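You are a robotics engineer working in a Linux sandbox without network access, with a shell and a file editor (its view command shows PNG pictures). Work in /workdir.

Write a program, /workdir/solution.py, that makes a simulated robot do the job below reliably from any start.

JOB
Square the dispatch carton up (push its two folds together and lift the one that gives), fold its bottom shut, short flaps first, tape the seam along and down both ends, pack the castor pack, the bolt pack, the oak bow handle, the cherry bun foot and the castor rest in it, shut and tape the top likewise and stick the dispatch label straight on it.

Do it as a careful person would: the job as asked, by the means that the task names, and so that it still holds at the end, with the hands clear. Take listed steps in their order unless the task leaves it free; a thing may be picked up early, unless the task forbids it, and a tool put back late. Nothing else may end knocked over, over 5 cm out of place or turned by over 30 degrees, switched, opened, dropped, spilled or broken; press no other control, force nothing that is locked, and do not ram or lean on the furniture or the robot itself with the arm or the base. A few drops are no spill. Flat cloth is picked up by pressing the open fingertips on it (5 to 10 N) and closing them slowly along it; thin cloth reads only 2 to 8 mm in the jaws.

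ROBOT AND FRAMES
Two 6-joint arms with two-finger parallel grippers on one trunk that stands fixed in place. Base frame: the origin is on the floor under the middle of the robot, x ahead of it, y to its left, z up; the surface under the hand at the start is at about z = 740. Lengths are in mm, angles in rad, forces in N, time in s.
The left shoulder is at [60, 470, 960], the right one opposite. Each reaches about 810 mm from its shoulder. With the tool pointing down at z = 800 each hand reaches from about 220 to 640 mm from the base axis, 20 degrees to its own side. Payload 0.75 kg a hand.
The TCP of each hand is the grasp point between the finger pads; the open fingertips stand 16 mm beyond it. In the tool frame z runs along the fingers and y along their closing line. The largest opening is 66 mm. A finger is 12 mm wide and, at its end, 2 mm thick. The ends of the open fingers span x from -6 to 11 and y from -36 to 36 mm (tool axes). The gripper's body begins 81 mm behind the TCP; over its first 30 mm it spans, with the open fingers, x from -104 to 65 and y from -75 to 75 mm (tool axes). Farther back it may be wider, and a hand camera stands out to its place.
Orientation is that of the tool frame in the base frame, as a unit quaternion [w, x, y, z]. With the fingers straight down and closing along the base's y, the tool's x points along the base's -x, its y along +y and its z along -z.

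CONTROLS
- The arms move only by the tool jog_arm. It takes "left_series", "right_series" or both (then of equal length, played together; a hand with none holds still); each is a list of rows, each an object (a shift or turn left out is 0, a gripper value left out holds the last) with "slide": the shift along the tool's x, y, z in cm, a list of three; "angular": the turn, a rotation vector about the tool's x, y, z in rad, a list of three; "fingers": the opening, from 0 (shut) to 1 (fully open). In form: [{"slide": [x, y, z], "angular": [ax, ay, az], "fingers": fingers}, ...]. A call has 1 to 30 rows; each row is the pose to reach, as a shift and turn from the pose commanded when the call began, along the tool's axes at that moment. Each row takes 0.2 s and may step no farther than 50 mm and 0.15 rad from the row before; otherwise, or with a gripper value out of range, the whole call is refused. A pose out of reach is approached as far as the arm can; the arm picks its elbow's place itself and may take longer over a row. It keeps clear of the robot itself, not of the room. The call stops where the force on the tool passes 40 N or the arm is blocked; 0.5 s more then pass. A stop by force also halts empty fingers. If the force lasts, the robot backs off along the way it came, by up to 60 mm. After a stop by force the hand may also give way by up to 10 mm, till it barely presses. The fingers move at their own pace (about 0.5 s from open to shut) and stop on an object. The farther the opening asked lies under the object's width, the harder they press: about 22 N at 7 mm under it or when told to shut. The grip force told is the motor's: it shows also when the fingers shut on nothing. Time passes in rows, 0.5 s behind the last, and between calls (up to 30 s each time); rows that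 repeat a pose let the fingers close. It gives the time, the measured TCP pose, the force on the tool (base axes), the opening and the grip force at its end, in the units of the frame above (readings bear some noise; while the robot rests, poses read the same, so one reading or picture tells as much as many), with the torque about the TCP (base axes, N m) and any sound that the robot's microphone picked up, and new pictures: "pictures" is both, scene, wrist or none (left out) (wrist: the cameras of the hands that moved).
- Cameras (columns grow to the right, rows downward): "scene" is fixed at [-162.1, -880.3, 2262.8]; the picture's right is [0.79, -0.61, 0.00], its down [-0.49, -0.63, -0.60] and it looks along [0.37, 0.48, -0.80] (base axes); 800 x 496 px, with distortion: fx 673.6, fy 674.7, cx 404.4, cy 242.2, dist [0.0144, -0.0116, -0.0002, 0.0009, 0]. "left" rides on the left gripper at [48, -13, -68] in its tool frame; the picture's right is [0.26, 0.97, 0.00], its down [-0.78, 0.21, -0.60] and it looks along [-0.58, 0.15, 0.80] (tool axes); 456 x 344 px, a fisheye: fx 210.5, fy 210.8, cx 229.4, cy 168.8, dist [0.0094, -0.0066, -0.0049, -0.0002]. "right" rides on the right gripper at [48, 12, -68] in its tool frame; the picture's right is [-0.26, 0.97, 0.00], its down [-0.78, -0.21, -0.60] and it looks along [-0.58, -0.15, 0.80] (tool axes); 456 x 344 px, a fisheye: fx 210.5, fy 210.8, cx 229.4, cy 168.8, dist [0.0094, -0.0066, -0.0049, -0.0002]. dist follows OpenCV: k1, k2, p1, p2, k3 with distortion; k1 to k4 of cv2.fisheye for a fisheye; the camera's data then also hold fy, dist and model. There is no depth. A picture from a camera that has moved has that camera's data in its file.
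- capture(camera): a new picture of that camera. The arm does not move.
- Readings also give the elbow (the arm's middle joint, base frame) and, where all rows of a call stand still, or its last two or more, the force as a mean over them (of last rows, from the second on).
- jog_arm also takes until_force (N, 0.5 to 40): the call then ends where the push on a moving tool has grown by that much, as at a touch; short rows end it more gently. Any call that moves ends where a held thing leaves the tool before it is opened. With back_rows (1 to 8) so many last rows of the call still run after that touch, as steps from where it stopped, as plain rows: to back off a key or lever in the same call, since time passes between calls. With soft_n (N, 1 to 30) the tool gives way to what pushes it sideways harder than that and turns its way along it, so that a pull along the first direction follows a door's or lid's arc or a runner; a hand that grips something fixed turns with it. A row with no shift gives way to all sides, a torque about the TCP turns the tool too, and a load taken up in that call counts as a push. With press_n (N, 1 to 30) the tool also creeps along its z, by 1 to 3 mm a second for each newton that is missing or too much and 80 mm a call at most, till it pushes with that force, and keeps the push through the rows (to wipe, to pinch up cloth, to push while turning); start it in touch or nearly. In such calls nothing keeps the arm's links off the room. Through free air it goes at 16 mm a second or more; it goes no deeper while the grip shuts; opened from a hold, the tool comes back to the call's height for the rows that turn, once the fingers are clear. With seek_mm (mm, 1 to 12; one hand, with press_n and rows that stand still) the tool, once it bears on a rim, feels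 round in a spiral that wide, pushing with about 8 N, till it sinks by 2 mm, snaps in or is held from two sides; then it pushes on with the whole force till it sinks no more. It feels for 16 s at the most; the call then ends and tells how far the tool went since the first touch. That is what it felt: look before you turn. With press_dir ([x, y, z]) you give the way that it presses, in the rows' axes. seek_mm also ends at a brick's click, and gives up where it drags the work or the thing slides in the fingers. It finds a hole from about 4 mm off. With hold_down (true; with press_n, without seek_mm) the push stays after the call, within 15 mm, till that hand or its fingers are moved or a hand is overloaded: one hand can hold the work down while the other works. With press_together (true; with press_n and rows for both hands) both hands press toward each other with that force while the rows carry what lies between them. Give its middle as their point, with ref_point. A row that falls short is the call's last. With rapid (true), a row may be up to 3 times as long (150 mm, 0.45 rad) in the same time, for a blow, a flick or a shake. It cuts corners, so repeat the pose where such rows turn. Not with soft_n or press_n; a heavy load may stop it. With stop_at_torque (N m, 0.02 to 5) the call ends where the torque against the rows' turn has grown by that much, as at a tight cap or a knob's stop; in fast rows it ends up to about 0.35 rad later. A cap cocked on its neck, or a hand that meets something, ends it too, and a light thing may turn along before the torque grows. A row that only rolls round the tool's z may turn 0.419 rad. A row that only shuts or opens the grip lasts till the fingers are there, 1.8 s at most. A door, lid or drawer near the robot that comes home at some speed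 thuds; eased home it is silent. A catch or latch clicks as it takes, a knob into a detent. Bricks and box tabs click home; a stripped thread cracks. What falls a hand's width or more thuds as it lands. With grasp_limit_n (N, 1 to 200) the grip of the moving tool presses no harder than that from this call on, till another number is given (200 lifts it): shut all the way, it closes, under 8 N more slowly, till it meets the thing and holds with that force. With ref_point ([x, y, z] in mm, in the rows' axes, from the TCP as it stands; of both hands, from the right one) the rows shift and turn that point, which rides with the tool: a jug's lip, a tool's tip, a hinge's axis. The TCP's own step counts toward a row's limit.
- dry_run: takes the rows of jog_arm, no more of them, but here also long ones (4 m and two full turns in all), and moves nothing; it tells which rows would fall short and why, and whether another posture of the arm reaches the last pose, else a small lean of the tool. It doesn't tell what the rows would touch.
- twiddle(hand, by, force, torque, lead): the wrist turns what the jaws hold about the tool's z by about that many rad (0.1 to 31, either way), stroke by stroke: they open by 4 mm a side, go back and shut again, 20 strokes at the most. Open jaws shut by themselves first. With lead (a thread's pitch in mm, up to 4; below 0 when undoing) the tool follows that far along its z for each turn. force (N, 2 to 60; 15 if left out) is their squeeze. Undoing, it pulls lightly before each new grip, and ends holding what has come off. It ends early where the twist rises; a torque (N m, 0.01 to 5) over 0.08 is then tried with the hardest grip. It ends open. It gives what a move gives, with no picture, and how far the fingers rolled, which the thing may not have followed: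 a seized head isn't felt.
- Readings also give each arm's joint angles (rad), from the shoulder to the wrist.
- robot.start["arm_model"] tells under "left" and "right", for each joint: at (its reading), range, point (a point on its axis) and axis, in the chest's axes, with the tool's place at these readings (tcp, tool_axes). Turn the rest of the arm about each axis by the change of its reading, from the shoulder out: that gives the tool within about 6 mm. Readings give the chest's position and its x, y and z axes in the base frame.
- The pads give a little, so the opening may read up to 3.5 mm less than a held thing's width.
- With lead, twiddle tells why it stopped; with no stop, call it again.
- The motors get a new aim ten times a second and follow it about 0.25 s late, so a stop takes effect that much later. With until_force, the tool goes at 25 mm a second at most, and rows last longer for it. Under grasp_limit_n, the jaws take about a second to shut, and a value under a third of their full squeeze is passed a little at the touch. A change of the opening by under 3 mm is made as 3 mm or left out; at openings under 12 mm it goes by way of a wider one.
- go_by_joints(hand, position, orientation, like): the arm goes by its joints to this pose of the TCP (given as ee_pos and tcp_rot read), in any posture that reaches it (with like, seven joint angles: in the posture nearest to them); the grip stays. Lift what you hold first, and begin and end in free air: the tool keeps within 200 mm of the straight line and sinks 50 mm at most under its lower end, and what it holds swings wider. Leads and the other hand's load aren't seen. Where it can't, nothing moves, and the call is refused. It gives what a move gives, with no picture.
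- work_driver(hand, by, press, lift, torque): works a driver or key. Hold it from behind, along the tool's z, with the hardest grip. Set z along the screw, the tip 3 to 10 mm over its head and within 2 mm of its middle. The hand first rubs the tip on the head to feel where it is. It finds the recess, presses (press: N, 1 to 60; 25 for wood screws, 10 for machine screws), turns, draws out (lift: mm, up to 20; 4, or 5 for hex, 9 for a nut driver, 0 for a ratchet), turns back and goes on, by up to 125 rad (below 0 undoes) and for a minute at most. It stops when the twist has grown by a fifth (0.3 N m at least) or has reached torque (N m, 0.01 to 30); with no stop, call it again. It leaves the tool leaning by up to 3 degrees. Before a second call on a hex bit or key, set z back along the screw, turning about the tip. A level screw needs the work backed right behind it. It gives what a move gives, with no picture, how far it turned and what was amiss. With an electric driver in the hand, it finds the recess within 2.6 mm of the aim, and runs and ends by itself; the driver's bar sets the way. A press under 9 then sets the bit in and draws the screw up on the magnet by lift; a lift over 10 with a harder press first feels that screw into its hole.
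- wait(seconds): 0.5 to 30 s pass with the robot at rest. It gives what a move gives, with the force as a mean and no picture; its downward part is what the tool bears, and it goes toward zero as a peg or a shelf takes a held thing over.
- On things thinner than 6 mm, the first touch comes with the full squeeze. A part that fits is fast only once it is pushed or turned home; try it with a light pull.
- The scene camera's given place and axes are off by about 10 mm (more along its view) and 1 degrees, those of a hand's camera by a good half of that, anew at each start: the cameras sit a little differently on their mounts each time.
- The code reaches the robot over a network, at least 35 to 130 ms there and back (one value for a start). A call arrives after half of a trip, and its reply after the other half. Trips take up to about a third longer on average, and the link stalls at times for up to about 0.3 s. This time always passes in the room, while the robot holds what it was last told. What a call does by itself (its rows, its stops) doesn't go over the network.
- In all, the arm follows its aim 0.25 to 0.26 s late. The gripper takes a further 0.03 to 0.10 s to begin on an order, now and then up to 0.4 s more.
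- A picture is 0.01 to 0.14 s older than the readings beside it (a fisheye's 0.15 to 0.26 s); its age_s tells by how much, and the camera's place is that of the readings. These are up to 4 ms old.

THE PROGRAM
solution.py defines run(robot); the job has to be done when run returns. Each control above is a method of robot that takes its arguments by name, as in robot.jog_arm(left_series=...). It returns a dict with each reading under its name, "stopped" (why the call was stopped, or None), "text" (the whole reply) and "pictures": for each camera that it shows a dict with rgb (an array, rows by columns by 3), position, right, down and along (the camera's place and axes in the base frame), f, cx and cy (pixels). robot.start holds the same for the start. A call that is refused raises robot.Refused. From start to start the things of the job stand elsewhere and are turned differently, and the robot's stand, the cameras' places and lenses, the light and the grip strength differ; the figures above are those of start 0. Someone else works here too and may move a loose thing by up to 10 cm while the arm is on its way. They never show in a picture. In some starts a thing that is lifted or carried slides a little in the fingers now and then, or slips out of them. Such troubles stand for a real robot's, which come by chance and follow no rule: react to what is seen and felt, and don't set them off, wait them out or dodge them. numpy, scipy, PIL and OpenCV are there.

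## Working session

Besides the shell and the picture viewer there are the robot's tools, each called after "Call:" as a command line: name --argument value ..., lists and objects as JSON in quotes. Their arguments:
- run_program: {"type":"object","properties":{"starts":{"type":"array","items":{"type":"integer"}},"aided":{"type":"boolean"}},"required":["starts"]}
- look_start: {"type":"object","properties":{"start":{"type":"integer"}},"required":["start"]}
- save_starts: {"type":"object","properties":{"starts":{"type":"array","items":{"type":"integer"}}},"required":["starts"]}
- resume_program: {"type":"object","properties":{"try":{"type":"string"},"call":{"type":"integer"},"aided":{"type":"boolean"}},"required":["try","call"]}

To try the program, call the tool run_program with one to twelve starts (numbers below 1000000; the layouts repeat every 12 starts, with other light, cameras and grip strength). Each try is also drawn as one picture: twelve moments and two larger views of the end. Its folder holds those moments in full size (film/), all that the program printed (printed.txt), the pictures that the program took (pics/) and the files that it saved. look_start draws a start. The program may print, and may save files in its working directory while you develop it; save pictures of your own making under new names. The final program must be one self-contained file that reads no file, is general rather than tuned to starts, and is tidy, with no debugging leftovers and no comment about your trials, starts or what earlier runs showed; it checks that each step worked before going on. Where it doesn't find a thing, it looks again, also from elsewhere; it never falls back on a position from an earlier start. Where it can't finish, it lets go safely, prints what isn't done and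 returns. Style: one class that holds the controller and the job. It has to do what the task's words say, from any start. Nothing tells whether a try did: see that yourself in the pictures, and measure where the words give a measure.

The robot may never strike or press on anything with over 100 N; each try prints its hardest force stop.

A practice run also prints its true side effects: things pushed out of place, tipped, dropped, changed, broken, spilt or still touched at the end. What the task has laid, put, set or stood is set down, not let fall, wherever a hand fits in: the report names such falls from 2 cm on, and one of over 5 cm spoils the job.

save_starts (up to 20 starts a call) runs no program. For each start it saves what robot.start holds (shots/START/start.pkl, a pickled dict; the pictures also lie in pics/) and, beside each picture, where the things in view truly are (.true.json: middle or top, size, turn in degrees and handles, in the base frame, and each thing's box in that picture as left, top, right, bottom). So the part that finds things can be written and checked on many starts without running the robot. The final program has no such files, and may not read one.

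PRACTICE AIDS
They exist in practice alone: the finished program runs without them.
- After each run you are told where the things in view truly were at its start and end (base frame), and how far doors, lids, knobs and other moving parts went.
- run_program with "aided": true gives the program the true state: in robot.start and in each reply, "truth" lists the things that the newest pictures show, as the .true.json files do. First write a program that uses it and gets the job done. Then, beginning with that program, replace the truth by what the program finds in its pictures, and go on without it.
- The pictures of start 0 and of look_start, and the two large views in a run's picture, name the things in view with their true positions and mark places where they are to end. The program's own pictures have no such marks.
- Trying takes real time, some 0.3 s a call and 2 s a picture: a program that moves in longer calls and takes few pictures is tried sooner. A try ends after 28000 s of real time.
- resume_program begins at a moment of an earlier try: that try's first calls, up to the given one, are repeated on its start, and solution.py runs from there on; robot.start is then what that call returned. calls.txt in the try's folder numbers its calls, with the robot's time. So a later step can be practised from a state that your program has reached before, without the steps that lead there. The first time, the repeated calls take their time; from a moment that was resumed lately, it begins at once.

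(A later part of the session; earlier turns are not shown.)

Call:
resume_program --try "runs/015_start10" --call 17 --aided true

```text
start 10: the program ran to its end; ended at 122 s after 42 calls; force stops 1, the hardest at 40 N; side effects: none; picture: runs/018_start10/film.png
truly, at the start (base frame, mm): dispatch carton middle [440.0, 40.0, 742.0], turned -90.0 degrees; castor pack middle [640.0, 226.0, 757.0], turned 125.0 degrees; dispatch carton inside top [395.0, 40.0, 828.0], turned -90.0 degrees; bolt pack middle [482.0, 369.0, 755.0], turned -172.0 degrees; oak bow handle middle [429.0, 223.0, 755.0], turned -171.0 degrees; cherry bun foot middle [325.0, 225.0, 759.0], turned -90.0 degrees; castor rest middle [356.0, 353.0, 749.0], turned -173.0 degrees; dispatch label middle [525.0, -490.0, 815.0], turned -90.0 degrees; dispatch carton back bottom flap middle [346.0, -130.0, 752.0], turned to 0.0 degrees (shut 90.0, open 0.0); dispatch carton right bottom flap middle [350.0, -165.0, 745.0], turned to -0.0 degrees (shut 90.0, open 0.0); dispatch carton front bottom flap middle [346.0, 40.0, 742.0], turned to 0.0 degrees (shut 90.0, open 0.0); dispatch carton left bottom flap middle [350.0, 75.0, 749.0], turned to 0.0 degrees (shut 90.0, open 0.0); dispatch carton back wall middle [440.0, -130.0, 752.0], turned to 178.0 degrees (shut 90.0, open 0.0); dispatch carton right wall middle [440.0, -165.0, 745.0], turned to 2.0 degrees (shut 90.0, open 0.0); dispatch carton left wall middle [440.0, 75.0, 749.0], turned to 2.0 degrees (shut 90.0, open 0.0); dispatch carton back top flap middle [534.0, -130.0, 752.0], turned to 0.0 degrees (shut 90.0, open 0.0)
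truly, at the end (base frame, mm): castor pack middle [640.0, 226.0, 757.0], turned 125.0 degrees; dispatch carton inside top [408.0, -38.0, 828.0], turned -84.0 degrees; bolt pack middle [482.0, 369.0, 755.0], turned -172.0 degrees; oak bow handle middle [431.0, 226.0, 755.0], turned -170.0 degrees; cherry bun foot middle [325.0, 225.0, 759.0], turned -90.0 degrees; castor rest middle [356.0, 353.0, 749.0], turned -173.0 degrees; dispatch label middle [525.0, -491.0, 815.0], turned -90.0 degrees; red tape gun middle [456.0, -396.0, 769.0], turned 11.0 degrees; dispatch carton right bottom flap middle [386.0, -247.0, 745.0], turned to 0.0 degrees (shut 90.0, open 0.0); dispatch carton back bottom flap middle [378.0, -213.0, 752.0], turned to 0.0 degrees (shut 90.0, open 0.0); dispatch carton back wall middle [471.0, -202.0, 752.0], turned to 178.0 degrees (shut 90.0, open 0.0); label feeder middle [551.0, -491.0, 777.0], turned -90.0 degrees; dispatch carton back top flap middle [564.0, -191.0, 752.0], turned to 0.0 degrees (shut 90.0, open 0.0); dispatch carton front bottom flap middle [359.0, -44.0, 742.0], turned to 0.2 degrees (shut 90.0, open 0.0); dispatch carton left bottom flap middle [359.0, -8.0, 749.0], turned to 0.0 degrees (shut 90.0, open 0.0); dispatch carton left wall middle [448.0, 2.0, 749.0], turned to 2.0 degrees (shut 90.0, open 0.0)
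truly, parts that move: dispatch carton back bottom flap turns from 90 (shut) to 0 (open) degrees: 0 at the start, 0 to 0 on the way, 0 at the end; dispatch carton right bottom flap turns from 90 (shut) to 0 (open) degrees: -0 at the start, -0.1 to -0 on the way, 0 at the end; dispatch carton front bottom flap turns from 90 (shut) to 0 (open) degrees: 0 at the start, 0 to 1.2 on the way, 0.2 at the end; dispatch carton left bottom flap turns from 90 (shut) to 0 (open) degrees: 0 at the start, 0 to 0.2 on the way, 0 at the end; dispatch carton back wall turns from 90 (shut) to 0 (open) degrees: 178 at the start, 121.2 to 178 on the way, 178 at the end; dispatch carton right wall turns from 90 (shut) to 0 (open) degrees: 2 at the start, 2 to 15.5 on the way, 13.6 at the end; dispatch carton left wall turns from 90 (shut) to 0 (open) degrees: 2 at the start, 2 to 58.9 on the way, 2 at the end; dispatch carton back top flap turns from 90 (shut) to 0 (open) degrees: 0 at the start, 0 to 0 on the way, 0 at the end
```

```bash
cd /workdir; d=$(dev/L); echo $d; cat $d/log.txt | cut -c1-170
```

```text
/workdir/runs/018_start10
resumed 17
[20] table t=23.4 a=2 
    l p=[413.7 169.1 755.3] e=[-0.5  0.1  1.1] re=[-0.1 -0.  -0.3] F=[-5.3  5.6 11.8] g=0.0
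    r p=[ 412.6 -237.   770.9] e=[-1.8  0.6 -0.6] re=[-0.2  0.3  0.3] F=[0.3 0.1 2.3] g=66.0
[22] lift t=27.0 a=15.5 
    r p=[ 415.7 -211.8  809.6] e=[1.4 2.2 6.1] re=[ 0.4 -0.4  0. ] F=[ -0.6 -15.3   0.1] g=66.0
[-25.3 127.4   0.9] [ -23.5 -243.9   53.7]
[24] 70 t=30.1 a=58.9 
    r p=[ 447.6 -145.4  920.9] e=[ 33.3 -33.4  21.4] re=[ 0.9 -2.4 -4.3] F=[ -6.2 -22.1  28.9] g=65.7
[-19.7 131.5   0.9] [   9.6 -174.1  168.4]
  >> 25 stopped in row 5 (left hand): the force on the tool passed its limit at 40 N (the readings are from after the stop); the commanded pose is now the mea
[25] shift t=31.6 a=53.5 
    r p=[ 438.  -159.7  917.6] e=[0. 0. 0.] re=[0. 0. 0.] F=[-3.  -3.3  0.8] g=66.0
[27] left away t=37.1 a=13.6 
[30] 95 t=40.1 a=13.6 
    r p=[ 416.4 -190.2  914.2] e=[2.  8.1 6.6] re=[ 0.4 -0.9  0.1] F=[-2.9 -1.1  0.7] g=66.0
[31] back t=43.2 a=13.6 
[38] 95 t=76.5 a=2 
    r p=[ 417.3 -187.5  914.8] e=[ 2.9 10.8  7.2] re=[ 0.7 -1.   0.1] F=[-0.3 -1.2  0.3] g=66.0
[39] back t=79.5 a=2 
[46] 130 t=94.2 a=2 
    r p=[ 415.8 -103.1  885.6] e=[1.5 8.7 6.8] re=[ 0.2 -0.8  0.2] F=[-3.6 -1.9  0.1] g=66.0
[47] back t=97.2 a=2 
[51] 150 t=104.5 a=2 
    r p=[415.7 -63.8 846. ] e=[ 1.4 10.9  6.5] re=[ 0.1 -0.9  0.1] F=[-3.2 -3.5  0.7] g=66.0
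[52] back t=107.8 a=2 
[56] 170 t=116.1 a=2 
    r p=[419.2 -46.  797.4] e=[4.9 7.2 7.7] re=[ 0.4 -1.1  0.3] F=[-2.5 -3.8  0.5] g=66.0
[57] back t=119.1 a=2 
real 88 s, sim 122 s
```

```bash
cd /workdir; ls; ls dev; cat dev/p0.py
```

```text
__pycache__
dev
pics
runs
shots
solution.py
start0
L
core.py
e.py
e1.py
fit1.py
fit2.py
lib.py
mk.sh
mock.py
mont.py
p0.py
p1.py
p2.py
resume.txt
zdev.py
"""Square up, tape, pack, close and label a dispatch carton with two soft arms."""
import cv2
import numpy as np
from scipy.ndimage import gaussian_filter, map_coordinates
from scipy.optimize import least_squares
from scipy.spatial.transform import Rotation


# ---------------------------------------------------------------- geometry (mm, degrees)

def vec(*a):
    return np.array(a, float)


def norm(v):
    return float(np.linalg.norm(v))


def unit(v):
    return np.asarray(v, float) / norm(v)


def sind(d):
    return np.sin(np.radians(d))


def cosd(d):
    return np.cos(np.radians(d))


def wrap(a, period=360.0):
    return (a + period / 2) % period - period / 2


def heading(v):
    return float(np.degrees(np.arctan2(v[1], v[0])))


def rot(v):
    """Rotation matrix of a rotation vector in radians."""
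    return cv2.Rodrigues(np.asarray(v, float))[0]


def rotvec(R):
    return Rotation.from_matrix(R).as_rotvec()


def Rx(d):
    return rot([np.radians(d), 0, 0])


def Ry(d):
    return rot([0, np.radians(d), 0])


def Rz(d):
    return rot([0, 0, np.radians(d)])


def axes(z, y):
    """Orientation with this z axis and its y axis as near to y as can be."""
    z = unit(z)
    y = unit(y - z * np.dot(y, z))
    return np.column_stack([np.cross(y, z), y, z])


X, Y, Z = np.eye(3)
DOWN = axes(-Z, Y)
TABLE = 740.0


def leaning(head, lean, roll=0):
    """Tool tipped from straight down toward a heading; at roll 0 its camera is underneath."""
    return Rz(head) @ Ry(-lean) @ DOWN @ Rz(roll)


# ---------------------------------------------------------------- the arms

HANDS = ("left", "right")
SIDE = {"left": 1, "right": -1}
UPPER_ARM, FOREARM, HAND, ELBOW_BEND, TIP = 305.9, 300.0, 200.0, 0.1965, 16.0
FULL_OPEN = 66.0
JOINT_LOW = vec(-3.054, -1.815, 0.035, -3.054, -1.833, -3.054)
JOINT_HIGH = vec(3.054, 1.222, 3.107, 3.054, 2.199, 3.054)
STIFFNESS = vec(75, 100, 200, 71, 160, 19)                  # N m / rad
FRICTION = np.radians([0.25, 0.6, 0.58, 0.25, 0.18, 0.4])   # lag behind the command
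SAG = np.radians([0, 0.13, 0.15, 0.85, 0.5, 0])             # per N m of own weight
FLEX = np.radians([0, 0, 0, 1.1, 0.5, 0])                   # per N m, unseen by the motors


def shoulder(hand):
    return vec(60, 470 * SIDE[hand], 960)


def forward(hand, q):
    """TCP, tool axes, Jacobian (m, rad) and the joint torques of the arm's own weight."""
    s, base = -SIDE[hand], shoulder(hand)
    waist = rot([0, 0, s * q[0]])
    elbow = base + waist @ rot([0, q[1] + ELBOW_BEND, 0])[:, 2] * UPPER_ARM
    fore = waist @ rot([0, q[1] + q[2], 0])
    wrist = elbow + fore[:, 2] * FOREARM
    rolled = fore @ rot([0, 0, s * q[3]])
    bent = rolled @ rot([0, q[4], 0])
    R = bent @ rot([0, 0, s * q[5]])
    p = wrist + HAND * R[:, 2]
    axis = np.array([s * Z, waist[:, 1], waist[:, 1], s * fore[:, 2], rolled[:, 1], s * R[:, 2]])
    pivot = np.array([base, base, elbow, wrist, wrist, wrist])
    lever = np.cross(axis, p - pivot) / 1000
    weight = np.zeros(6)
    for newton, place, n in ((8, (base + elbow) / 2, 2), (9, (elbow + wrist) / 2, 3),
                             (9, wrist + 70 * R[:, 2], 6)):
        arm = (place - pivot[:n]) / 1000
        weight[:n] -= newton * (axis[:n, 0] * arm[:, 1] - axis[:n, 1] * arm[:, 0])
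    return p, R, np.hstack([lever, axis]).T, weight


def inverse(hand, p, R):
    """Joint angles of both wrist postures; none when the pose is out of reach."""
    s = -SIDE[hand]
    w = p - HAND * R[:, 2] - shoulder(hand)
    d = norm(w)
    if not 60 < d < UPPER_ARM + FOREARM - 0.5:
        return []
    yaw, pitch = np.arctan2(w[1], w[0]), np.arctan2(np.hypot(w[0], w[1]), w[2])
    a = pitch - np.arccos((UPPER_ARM ** 2 + d * d - FOREARM ** 2) / (2 * UPPER_ARM * d))
    b = pitch + np.arccos((FOREARM ** 2 + d * d - UPPER_ARM ** 2) / (2 * FOREARM * d))
    M = (rot([0, 0, yaw]) @ rot([0, b, 0])).T @ R
    bend = np.arccos(np.clip(M[2, 2], -1, 1))
    roll, spin = np.arctan2(M[1, 2], M[0, 2]), np.arctan2(M[2, 1], -M[2, 0])
    return [vec(s * yaw, a - ELBOW_BEND, b - a + ELBOW_BEND, s * wrap(roll + k, 2 * np.pi),
                sign * bend, s * wrap(spin + k, 2 * np.pi)) for sign, k in ((1, 0), (-1, np.pi))]


def joint_margin(q):
    return float(np.min(np.minimum(q - JOINT_LOW, JOINT_HIGH - q)))


def at_tip(p, R, *rest):
    """Waypoint that puts the fingertips, not the TCP, at p."""
    return (p - TIP * R[:, 2], R, *rest)


# ---------------------------------------------------------------- pictures

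def project(cam, points):
    """Pixels of points in a fisheye picture; cam holds the lens, the place p and the axes R."""
    c = (np.asarray(points, float) - cam["p"]) @ cam["R"]
    r = np.hypot(c[..., 0], c[..., 1]) + 1e-9
    t = np.minimum(np.arctan2(r, c[..., 2]), 1.5)
    k, t2 = cam["dist"], t * t
    s = np.where(t < 1.3, t * (1 + t2 * (k[0] + t2 * (k[1] + t2 * (k[2] + t2 * k[3])))), 2 * t) / r
    return np.stack([cam["f"] * s * c[..., 0] + cam["cx"], cam["fy"] * s * c[..., 1] + cam["cy"]], -1)


def sample(image, uv, order=1):
    return map_coordinates(image, [uv[..., 1], uv[..., 0]], order=order, cval=0)


def edge_points(edges, spacing):
    """Points, directions and outward normals along edges (from, to, outward)."""
    rows = []
    for a, b, out in edges:
        n = max(2, round(norm(b - a) / spacing))
        rows += [(a + (b - a) * (k + 0.5) / n, unit(b - a), out) for k in range(n)]
    return tuple(np.array(rows).transpose(1, 0, 2))


def edge_normals(cam, P, T, N):
    u = project(cam, P)
    t = project(cam, P + T) - u
    n = np.stack([-t[..., 1], t[..., 0]], -1) / (np.linalg.norm(t, axis=-1, keepdims=True) + 1e-9)
    return u, n * np.sign(((project(cam, P + N) - u) * n).sum(-1, keepdims=True))


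def find_edges(cam, image, mask, P, T, N, reach, least=12):
    """Where the image falls off most steeply, within reach pixels across each edge point."""
    u, n = edge_normals(cam, P, T, N)
    s = np.arange(-reach - 1.5, reach + 1.6, 0.5)
    uv = u[:, None] + s[None, :, None] * n[:, None]
    v, m = sample(image, uv), sample(mask, uv, 0) > 0
    fall = (v[:, :-4] - v[:, 4:]) * (m[:, :-4] & m[:, 4:])
    s = s[2:-2]
    k = np.clip((fall * (1 - 0.3 * (s / reach) ** 2)).argmax(1), 1, len(s) - 2)
    a, b, c = (fall[np.arange(len(k)), k + d] for d in (-1, 0, 1))
    shift = s[k] + np.clip(0.25 * (a - c) / np.minimum(a - 2 * b + c, -1e-6), -0.5, 0.5)
    seen = m[:, m.shape[1] // 2]
    return u + shift[:, None] * n, n, seen & (b > least) & (a > 0) & (c > 0), seen


def fill(cam, solids, grow=0):
    """Mask of convex solids, each given by its corners."""
    mask = np.zeros(cam["rgb"].shape[:2], np.uint8)
    k = np.linspace(0, 1, 5)[:, None, None, None]
    for corners in solids:
        corners = np.asarray(corners, float)
        uv = project(cam, corners[None, None] * k + corners[None, :, None] * (1 - k)).reshape(-1, 2)
        cv2.fillConvexPoly(mask, cv2.convexHull(np.round(uv * 8).astype(np.int32)), 1, shift=3)
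    return cv2.dilate(mask, np.ones((2 * grow + 1,) * 2, np.uint8)) > 0


def nudged(cam, x):
    """The camera shifted by x[:3] mm and turned by x[3:] mrad."""
    return dict(cam, p=cam["p"] + x[:3], R=rot(x[3:] / 1000) @ cam["R"])


def grid(*ranges):
    return np.stack(np.meshgrid(*ranges, indexing="ij"), -1).reshape(-1, len(ranges))


def contrast(cam, image, mask, P, T, N, gap):
    """Mean fall of the image across edge points; P may hold many guesses at once."""
    u, n = edge_normals(cam, P, T, N)
    a, b = u - gap * n, u + gap * n
    return ((sample(image, a) - sample(image, b)) * sample(mask, a, 0) * sample(mask, b, 0)).mean(-1)


def resect(cam, image, mask, model, reaches, spread):
    """Camera pose that lays a model's edges on the picture, its information matrix, and the
    share of the edge points in view that agree."""
    P, T, N = model
    x = np.zeros(6)
    for reach in reaches:
        U, n, ok, seen = find_edges(nudged(cam, x), image, mask, P, T, N, reach)
        fit = least_squares(
            lambda x: np.r_[((project(nudged(cam, x), P[ok]) - U[ok]) * n[ok]).sum(1), x / spread * reach / 6],
            x, loss="cauchy", f_scale=reach / 5, max_nfev=15)
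        x = fit.x
    J = fit.jac[:-6]
    return nudged(cam, x), J.T @ J, np.sum(np.abs(fit.fun[:-6]) < 1) / max(seen.sum(), 40)


def tan_image(rgb):
    return gaussian_filter(rgb[..., 0].astype(float) - rgb[..., 2], 0.6)


# ---------------------------------------------------------------- the things

def finger_edges():
    edges = []
    for s in (-1, 1):
        edges += [(vec(-1, 33 * s, 16), vec(7, 33 * s, 16), Z)] * 4
        edges += [(vec(-3, 33 * s, 16), vec(-12, 33 * s, -34), -X),
                  (vec(8, 35 * s, 16), vec(20, 46 * s, -34), vec(1, s, 0))]
    return edge_points(edges, 2.6)


def finger_solids(opening):
    rings = [(17, -4, 9, 3), (-40, -14, 24, 17), (-52, -16, 28, 40), (-85, -20, 28, 40)]
    return [[(x, s * (opening / 2 + y), z) for z, x0, x1, thick in pair for x in (x0, x1) for y in (0, thick)]
            for s in (-1, 1) for pair in zip(rings, rings[1:])]


def flat_edges():
    """Outline of the flat carton about the middle of the wall that it lies on."""
    edges = [(vec(-45, 120, 3.5), vec(45, 120, 3.5), Y), (vec(-45, -290, 12), vec(45, -290, 12), -Y)]
    for s in (-1, 1):
        edges += [(vec(136 * s, -285, 13.5), vec(136 * s, -55, 13.5), s * X),
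                  (vec(136 * s, -42, 3.5), vec(136 * s, 115, 3.5), s * X),
                  (vec(55 * s, 118, 3.5), vec(131 * s, 118, 3.5), Y),
                  (vec(55 * s, -288, 13.5), vec(131 * s, -288, 13.5), -Y)]
    return edge_points(edges, 7)


def placed(model, p, R):
    P, T, N = model
    return P @ R.T + p, T @ R.T, N @ R.T


class Trouble(Exception):
    """A step could not be done."""
```

```bash
cd /workdir; cat dev/p1.py; cat dev/e.py; cat dev/zdev.py
```

```text
class CartonJob:
    """The controller of both arms and the job that they do."""

    def __init__(self, robot):
        self.robot = robot
        self.now = dict(robot.start)
        self.offset = {h: np.zeros(6) for h in HANDS}     # joint zeros, rad
        self.mount = {h: np.zeros(6) for h in HANDS}      # camera mount errors, mm and mrad
        self.lead = {h: np.zeros(6) for h in HANDS}       # friction that is being made up for
        self.trim = {h: np.zeros(6) for h in HANDS}
        self.load = {h: None for h in HANDS}              # weight in N and its place in the tool
        self.lens, self.sent, self.plan, self.goal = {}, {}, {}, {}
        for h in HANDS:
            self.lens[h] = self.as_view(h, robot.start["pictures"][h])
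            self.take_as_is(h)
        self.init_job()

    # ------------------------------------------------------------ readings

    def read_pose(self, h):
        w, x, y, z = self.now[h + "_tcp_rot"]
        return vec(*self.now[h + "_ee_pos"]), Rotation.from_quat([x, y, z, w]).as_matrix()

    def read_joints(self, h):
        told = np.delete(vec(*self.now[h + "_joint angles"]), 2)
        return self.nearest(h, *self.read_pose(h), told, strict=False)

    def joints(self, h):
        q = self.read_joints(h)
        return q + self.offset[h] + FLEX * forward(h, q)[3]

    def pose(self, h):
        """Where the TCP truly is."""
        return forward(h, self.joints(h))[:2]

    def tip(self, h):
        p, R = self.pose(h)
        return p + TIP * R[:, 2]

    def width(self, h):
        return float(self.now[h + "_grip_width"])

    def force(self, h):
        return vec(*self.now[h + "_force"])

    # ------------------------------------------------------------ motion

    @staticmethod
    def nearest(h, p, R, q, strict=True):
        found = [q + wrap(k - q, 2 * np.pi) for k in inverse(h, p, R)]
        if found:
            return min(found, key=lambda k: np.abs(k - q).sum())
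        if strict:
            raise Trouble(f"the {h} hand cannot reach {np.round(p)}")
        return q

    def take_as_is(self, h):
        """After a stop the robot holds the measured pose: plan on from there."""
        self.sent[h] = self.read_pose(h)
        self.plan[h] = self.joints(h)
        opening = self.goal[h][2] if h in self.goal else FULL_OPEN
        self.goal[h] = (*self.pose(h), opening, np.zeros(3))
        self.lead[h] = np.zeros(6)

    def command(self, h, q, push):
        """The pose to ask for so that the soft joints come to q and the tool pushes so."""
        _, R, J, weight = forward(h, q)
        self.lead[h] = np.clip(self.lead[h] + 3 * (q - self.plan[h]), -FRICTION, FRICTION)
        self.plan[h] = q
        wrench = np.r_[push, 0, 0, 0]
        if self.load[h]:
            newton, place = self.load[h]
            wrench = wrench + newton * np.r_[Z, np.cross(R @ place, Z) / 1000]
        q = q - self.offset[h] - (FLEX + SAG) * weight + J.T @ wrench / STIFFNESS
        q = np.clip(q + self.lead[h] + self.trim[h], JOINT_LOW + 0.02, JOINT_HIGH - 0.02)
        q[2] = max(q[2], ELBOW_BEND + 0.12)
        return forward(h, q)[:2]

    def call(self, name, **args):
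        reply = getattr(self.robot, name)(**args)
        self.now.update(reply)
        return reply

    def play(self, paths, hold=0, **options):
        """Run rows (p, R, opening, push) of true poses; tells whether they ran to the end."""
        count = max(len(path) for path in paths.values()) + hold
        solved = {}
        for h, path in paths.items():
            q, solved[h] = self.plan[h], []
            for way in path + path[-1:] * (count - len(path)):
                q = self.nearest(h, way[0], way[1], q)
                if joint_margin(q) < -0.1:
                    raise Trouble(f"the {h} arm cannot turn far enough at {np.round(way[0])}")
                solved[h].append((q, way))
        rows = {h: [] for h in paths}
        last = {h: self.sent[h] for h in paths}
        for k in range(count):
            poses = {h: self.command(h, solved[h][k][0], solved[h][k][1][3]) for h in paths}
            n = max(self.steps(last[h], poses[h], 49, 0.148) for h in paths)
            for h in paths:
                self.goal[h] = solved[h][k][1]
                rows[h] += [(*self.between(last[h], poses[h], (i + 1) / n), self.goal[h][2])
                            for i in range(n)]
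            last = poses
        for k in range(0, len(next(iter(rows.values()))), 30):
            series = {}
            for h in paths:
                p0, R0 = self.sent[h]
                series[h + "_series"] = [
                    {"slide": (R0.T @ (p - p0) / 10).tolist(), "angular": rotvec(R0.T @ R).tolist(),
                     "fingers": float(np.clip(g / FULL_OPEN, 0, 1))} for p, R, g in rows[h][k:k + 30]]
            reply = self.call("jog_arm", **series, **options)
            for h in paths:
                self.sent[h] = rows[h][k:k + 30][-1][:2]
            if reply["stopped"]:
                for h in paths:
                    self.take_as_is(h)
                return False
        return True

    @staticmethod
    def steps(a, b, shift, turn):
        return max(1, int(np.ceil(max(norm(b[0] - a[0]) / shift, norm(rotvec(b[1] @ a[1].T)) / turn))))

    @staticmethod
    def between(a, b, k):
        return a[0] + k * (b[0] - a[0]), rot(k * rotvec(b[1] @ a[1].T)) @ a[1]

    def move(self, ways, step=36, **options):
        """Straight lines through waypoints (p, R, opening, push); the hands keep in step.
        An opening that is left out stays as it is, a push that is left out is none."""
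        paths, last = {h: [] for h in ways}, {h: self.goal[h] for h in ways}
        for k in range(max(len(w) for w in ways.values())):
            ahead = {}
            for h, w in ways.items():
                p, R, g, push = (*w[min(k, len(w) - 1)], None, None)[:4]
                ahead[h] = (vec(*p), R, last[h][2] if g is None else g,
                            np.zeros(3) if push is None else vec(*push))
            n = max(max(self.steps(last[h], ahead[h], step, min(0.12, step / 150)),
                        int(norm(ahead[h][3] - last[h][3]) * 2 / step)) for h in ways)
            for h, (_, _, g, push) in ahead.items():
                paths[h] += [(*self.between(last[h], ahead[h], i / n), g,
                              last[h][3] + (push - last[h][3]) * i / n) for i in range(1, n + 1)]
            last = ahead
        return self.play(paths, **options)

    def posture(self, h, p, R):
        """Joint angles for a pose, with the forearm rolled as little as can be."""
        found = [q for q in inverse(h, p, R) if joint_margin(q) > 0.03]
        if not found:
            raise Trouble(f"the {h} hand cannot reach {np.round(p)}")
        return min(found, key=lambda q: abs(q[3]))

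    def swing(self, ends, **options):
        """Go to waypoints through free air along straight lines of the joints."""
        paths, n = {}, 1
        qs = {h: self.posture(h, w[0], w[1]) for h, w in ends.items()}
        for h, q in qs.items():
            probe = [forward(h, self.plan[h] + (q - self.plan[h]) * k / 8) for k in range(9)]
            n = max(n, int(np.abs(q - self.plan[h]).max() / 0.2) + 1,
                    *(-(-self.steps(a, b, 44 / 20, 0.135 / 20) * 8 // 20) for a, b in zip(probe, probe[1:])))
        for h, q in qs.items():
            g = ends[h][2] if len(ends[h]) > 2 else self.goal[h][2]
            paths[h] = [(*forward(h, self.plan[h] + (q - self.plan[h]) * k / n)[:2], g, np.zeros(3))
                        for k in range(1, n + 1)]
        return self.play(paths, **options)

    def grip(self, openings, rows=3, **options):
        return self.play({h: [(*self.goal[h][:2], g, self.goal[h][3])] * rows
                          for h, g in openings.items()}, **options)

    def jump(self, h, p, R):
        """The robot's own joint move, which also makes the commanded pose known."""
        q = self.posture(h, p, R)
        self.sent[h] = self.command(h, q, np.zeros(3))
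        self.goal[h] = (p, R, self.goal[h][2], np.zeros(3))
        x, y, z, w = Rotation.from_matrix(self.sent[h][1]).as_quat().tolist()
        reply = self.call("go_by_joints", hand=h, position=self.sent[h][0].tolist(),
                          orientation=[w, x, y, z], like=np.insert(q, 2, 0).tolist())
        if reply["stopped"]:
            self.take_as_is(h)

    # ------------------------------------------------------------ cameras

    def as_view(self, h, picture):
        p, R = self.read_pose(h)
        view = {k: picture[k] for k in ("rgb", "f", "fy", "cx", "cy", "dist")}
        looks = np.array([picture["right"], picture["down"], picture["along"]], float).T
        u, _, w = np.linalg.svd(R.T @ looks)
        q = self.read_joints(h)
        view.update(hand=h, q=q + FLEX * forward(h, q)[3], opening=self.width(h),
                    seat=(R.T @ (vec(*picture["position"]) - p), u @ w))
        return view

    def look(self, h):
        return self.as_view(h, self.call("capture", camera=h)["pictures"][h])

    def view_pose(self, h, target, eye, head, up=10):
        """Tool pose that has the camera at eye, with target a little over the picture's middle
        and the picture's lower edge toward the heading."""
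        place, looks = self.lens[h]["seat"]
        R = axes(target - eye, Rz(head) @ X) @ Rx(-up) @ looks.T
        return eye - R @ place, R

    def init_job(self): pass
def cal(s):
    if s.n==0:
        if s.mock: c=s.truth['carton'] if 'carton' in s.truth else dict(centre=[440,40],yaw=-90); s.flat=vec(*c['centre'][:2],c['yaw']+90)
        else: s.flat=s.calibrate()
        s.show('cal'); s.P(s.flat,*[np.degrees(x) for x in s.offset.values()])
def exp(s):
    cal(s)
    o=vec(*s.flat[:2],TABLE); C=Rz(s.flat[2])
    def W(y,z,l,g=0,f=(0,0),x=0): return at_tip(o+C@vec(x,y,z),C@Rx(l)@DOWN,g,C@vec(0,*f))
    def rel(h): return C.T@(s.tip(h)-o)
    x0=-25
    def T(y,z,l,f=(0,0)):  # trailing tip of the open right hand
        return W(y+33*cosd(l),z+33*sind(l),l,66,f,x0)
    def A(y,z,f=(0,0)): return W(y,z,-28,0,f,x0)
    s.swing({'left':A(140,120)[:3],'right':T(-303,120,12)[:3]})
    s.move({'left':[A(133,20)],'right':[T(-301,30,12)]})
    s.move({'left':[A(127,4),A(127,0,(0,-2))],'right':[T(-301,9,12)]},step=8); s.show('table','lr')
    zl=rel('left')[2]; yl=rel('left')[1]; yr=yl-412; F=16
    s.move({'left':[A(yl,zl,(0,-.4*F))],'right':[T(yr,8,12)]},step=10)
    s.move({'left':[A(yl,zl,(-.8*F,-.5*F))],'right':[T(yr,8,12,(F,0)),T(yr+3,28,12,(F,1)),T(yr+6,43,8,(F,1))]},step=8); s.show('lift','r'); s.P(rel('left'),rel('right'))
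    s.call('capture',camera='scene')
    o=o+C@vec(0,yl-123,0); yl=123
    def arc(a,f,dy=0,up=0):
        l=np.interp(a,[15,60,90,180],[12,35,42,0]); s2=66/cosd(l) if a+l<90 else 66*sind(a+l)/sind(a)
        y=-120-170*cosd(a)-3.5*min(1/max(np.tan(np.radians(a/2)),.1),1)+s2+dy; z=7+170*sind(a)+np.interp(a,[15,50],[5,0])+up
        return W(y-33*cosd(l),z-33*sind(l),l,66,(f*cosd(a),-f*sind(a)) if a<90 else (0,-f),x0)
    s.move({'left':[A(yl,zl,(-4,-6)),A(yl,zl,(-1,-4))],'right':[arc(20,6),arc(35,3),arc(50,2),arc(70,1)]},step=15); s.show('70','r'); s.P(rel('left'),rel('right'))
    s.move({'left':[A(yl,zl+1),A(yl-140,zl+1)],'right':[arc(70,0),arc(70,0,-140)]},step=15); s.show('shift','r')
    o=o+C@vec(0,-140,0)
    s.move({'right':[arc(75,3)]},step=15)
    s.move({'left':[A(yl+15,zl+5),A(160,100),A(400,200)]}); s.show('left away')
    s.call('capture',camera='scene'); a=75
    for top,hold in((95,.5),(95,20),(130,.5),(150,.5),(170,.5)):
        s.move({'right':[arc(k,2) for k in np.linspace(a,top,6)]},step=25); s.call('wait',seconds=hold); s.show(top,'r')
        a=top*.5-14 if top<140 else top*.5
        s.move({'right':[arc(k,1) for k in np.linspace(top,a,6)]+[arc(a,0,-15,20)]},step=25); s.show('back')
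        s.call('capture',camera='scene'); a=max(s.ang(),20); s.move({'right':[arc(a,0,-15,20),arc(a,0,-12,3),arc(a,0)]},step=20)
        if a<70 and top<130:
            s.move({'left':[A(160,100),A(yl+10,zl+5),A(yl,zl,(0,-3))]}); s.move({'right':[arc(k,2) for k in np.linspace(a,75,4)]+[arc(75,3)]},step=15); a=75
            s.move({'left':[A(yl+15,zl+5),A(160,100),A(400,200)]})

import pickle, os, sys, traceback, time
np.set_printoptions(precision=1, suppress=True, linewidth=200)
class Dev(CartonJob):
    mock=property(lambda s:type(s.robot).__name__=='Mock')
    def T(s): return {k:t for k,t in s.truth.items() if t['t']==s.now['t']}
    def ang(s):
        T=s.T(); return next((T[k]['now'] if k!='back wall' else 180-T[k]['now'] for k in('left wall','right wall','back wall') if k in T),-1)
    def __init__(s,robot):
        s.n=0; s.f=open('log.txt','w'); s.rec=[]; s.quiet=False; s.vn=0; s.robot=robot; s.now=dict(robot.start); s.truth={}
        if s.now['t']>0:
            s.__dict__.update(pickle.load(open(open('/workdir/dev/resume.txt').read(),'rb'))[1]); s.P('resumed',s.n)
        else: super().__init__(robot)
        s.upd(robot.start)
    def upd(s,r):
        for t in r.get('truth') or []: s.truth[t['name'].replace('dispatch ','').replace('carton ','')]=dict(t,t=s.now['t'])
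    def snap(s):
        if s.mock: return
        d={k:v for k,v in s.__dict__.items() if k not in('robot','f','rec','now')}
        os.makedirs('snaps',exist_ok=True); pickle.dump(({k:v for k,v in s.now.items() if k!='pictures'},d),open('snaps/%d.pkl'%s.n,'wb'))
    def P(s,*a): print(*a,file=s.f,flush=True)
    def call(s,name,**a):
        r=super().call(name,**a); s.n+=1; s.upd(r); s.rec.append({k:v for k,v in r.items() if k!='pictures'})
        extra=[l for l in r['text'].split('\n') if l and not l.startswith(('left_','right_','t:','chest')) and 'joints allow' not in l and 'stops so far' not in l]
        if extra and name!='capture': s.P('  >>',s.n,' | '.join(extra)[:150])
        return r
    def as_view(s,h,pic):
        v=super().as_view(h,pic); v['truth']={k:t for k,t in s.truth.items() if t['t']==s.now['t']}; v['n']=s.n
        os.makedirs('views',exist_ok=True); pickle.dump((v,s.offset,s.mount),open('views/%03d_%s.pkl'%(s.n,h[0]),'wb'))
        return v
    def tr(s):
        T={k:t for k,t in s.truth.items() if t['t']==s.now['t']}; o=''
        if 'carton' in T: c=T['carton']; o+=f"C{c['centre']} y{c['yaw']} t{c['tilt']} "
        o+='a=%.1f '%s.ang()
        for k,t in sorted(T.items()):
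            if 'now' in t and 'wall' not in k and abs(t['now'])>2: o+=''.join(w[0]+(w[1] if w in('back','bottom') else '') for w in k.split()[:2])+f"={t['now']:.0f} "
        if 'red tape gun' in T and getattr(s,'showgun',0): c=T['red tape gun']; o+=f"G{c['centre']} y{c['yaw']} t{c['tilt']} "
        return o.replace('.0','')
    def show(s,tag='',hs=()):
        o=f'[{s.n}] {tag} t={s.now["t"]:.1f} '+s.tr()
        for h in hs:
            h={'l':'left','r':'right'}[h[0]]
            p,R=s.pose(h); c,C=s.goal[h][:2]
            o+=f'\n    {h[0]} p={p} e={p-c} re={np.degrees(rotvec(R@C.T))} F={s.force(h)} g={s.width(h)}'
        s.P(o); s.snap()
    def play(s,*a,**k):
        ok=super().play(*a,**k)
        if ok: s.rec[-1]['cmd']=dict(s.sent)
        return ok
def run(robot):
    s=Dev(robot); t=time.time()
    try: exp(s)
    except Exception: s.P(traceback.format_exc()[-900:])
    s.P('real %.0f s, sim %.0f s'%(time.time()-t,s.now['t'])); pickle.dump(s.rec,open('rec.pkl','wb'))
```

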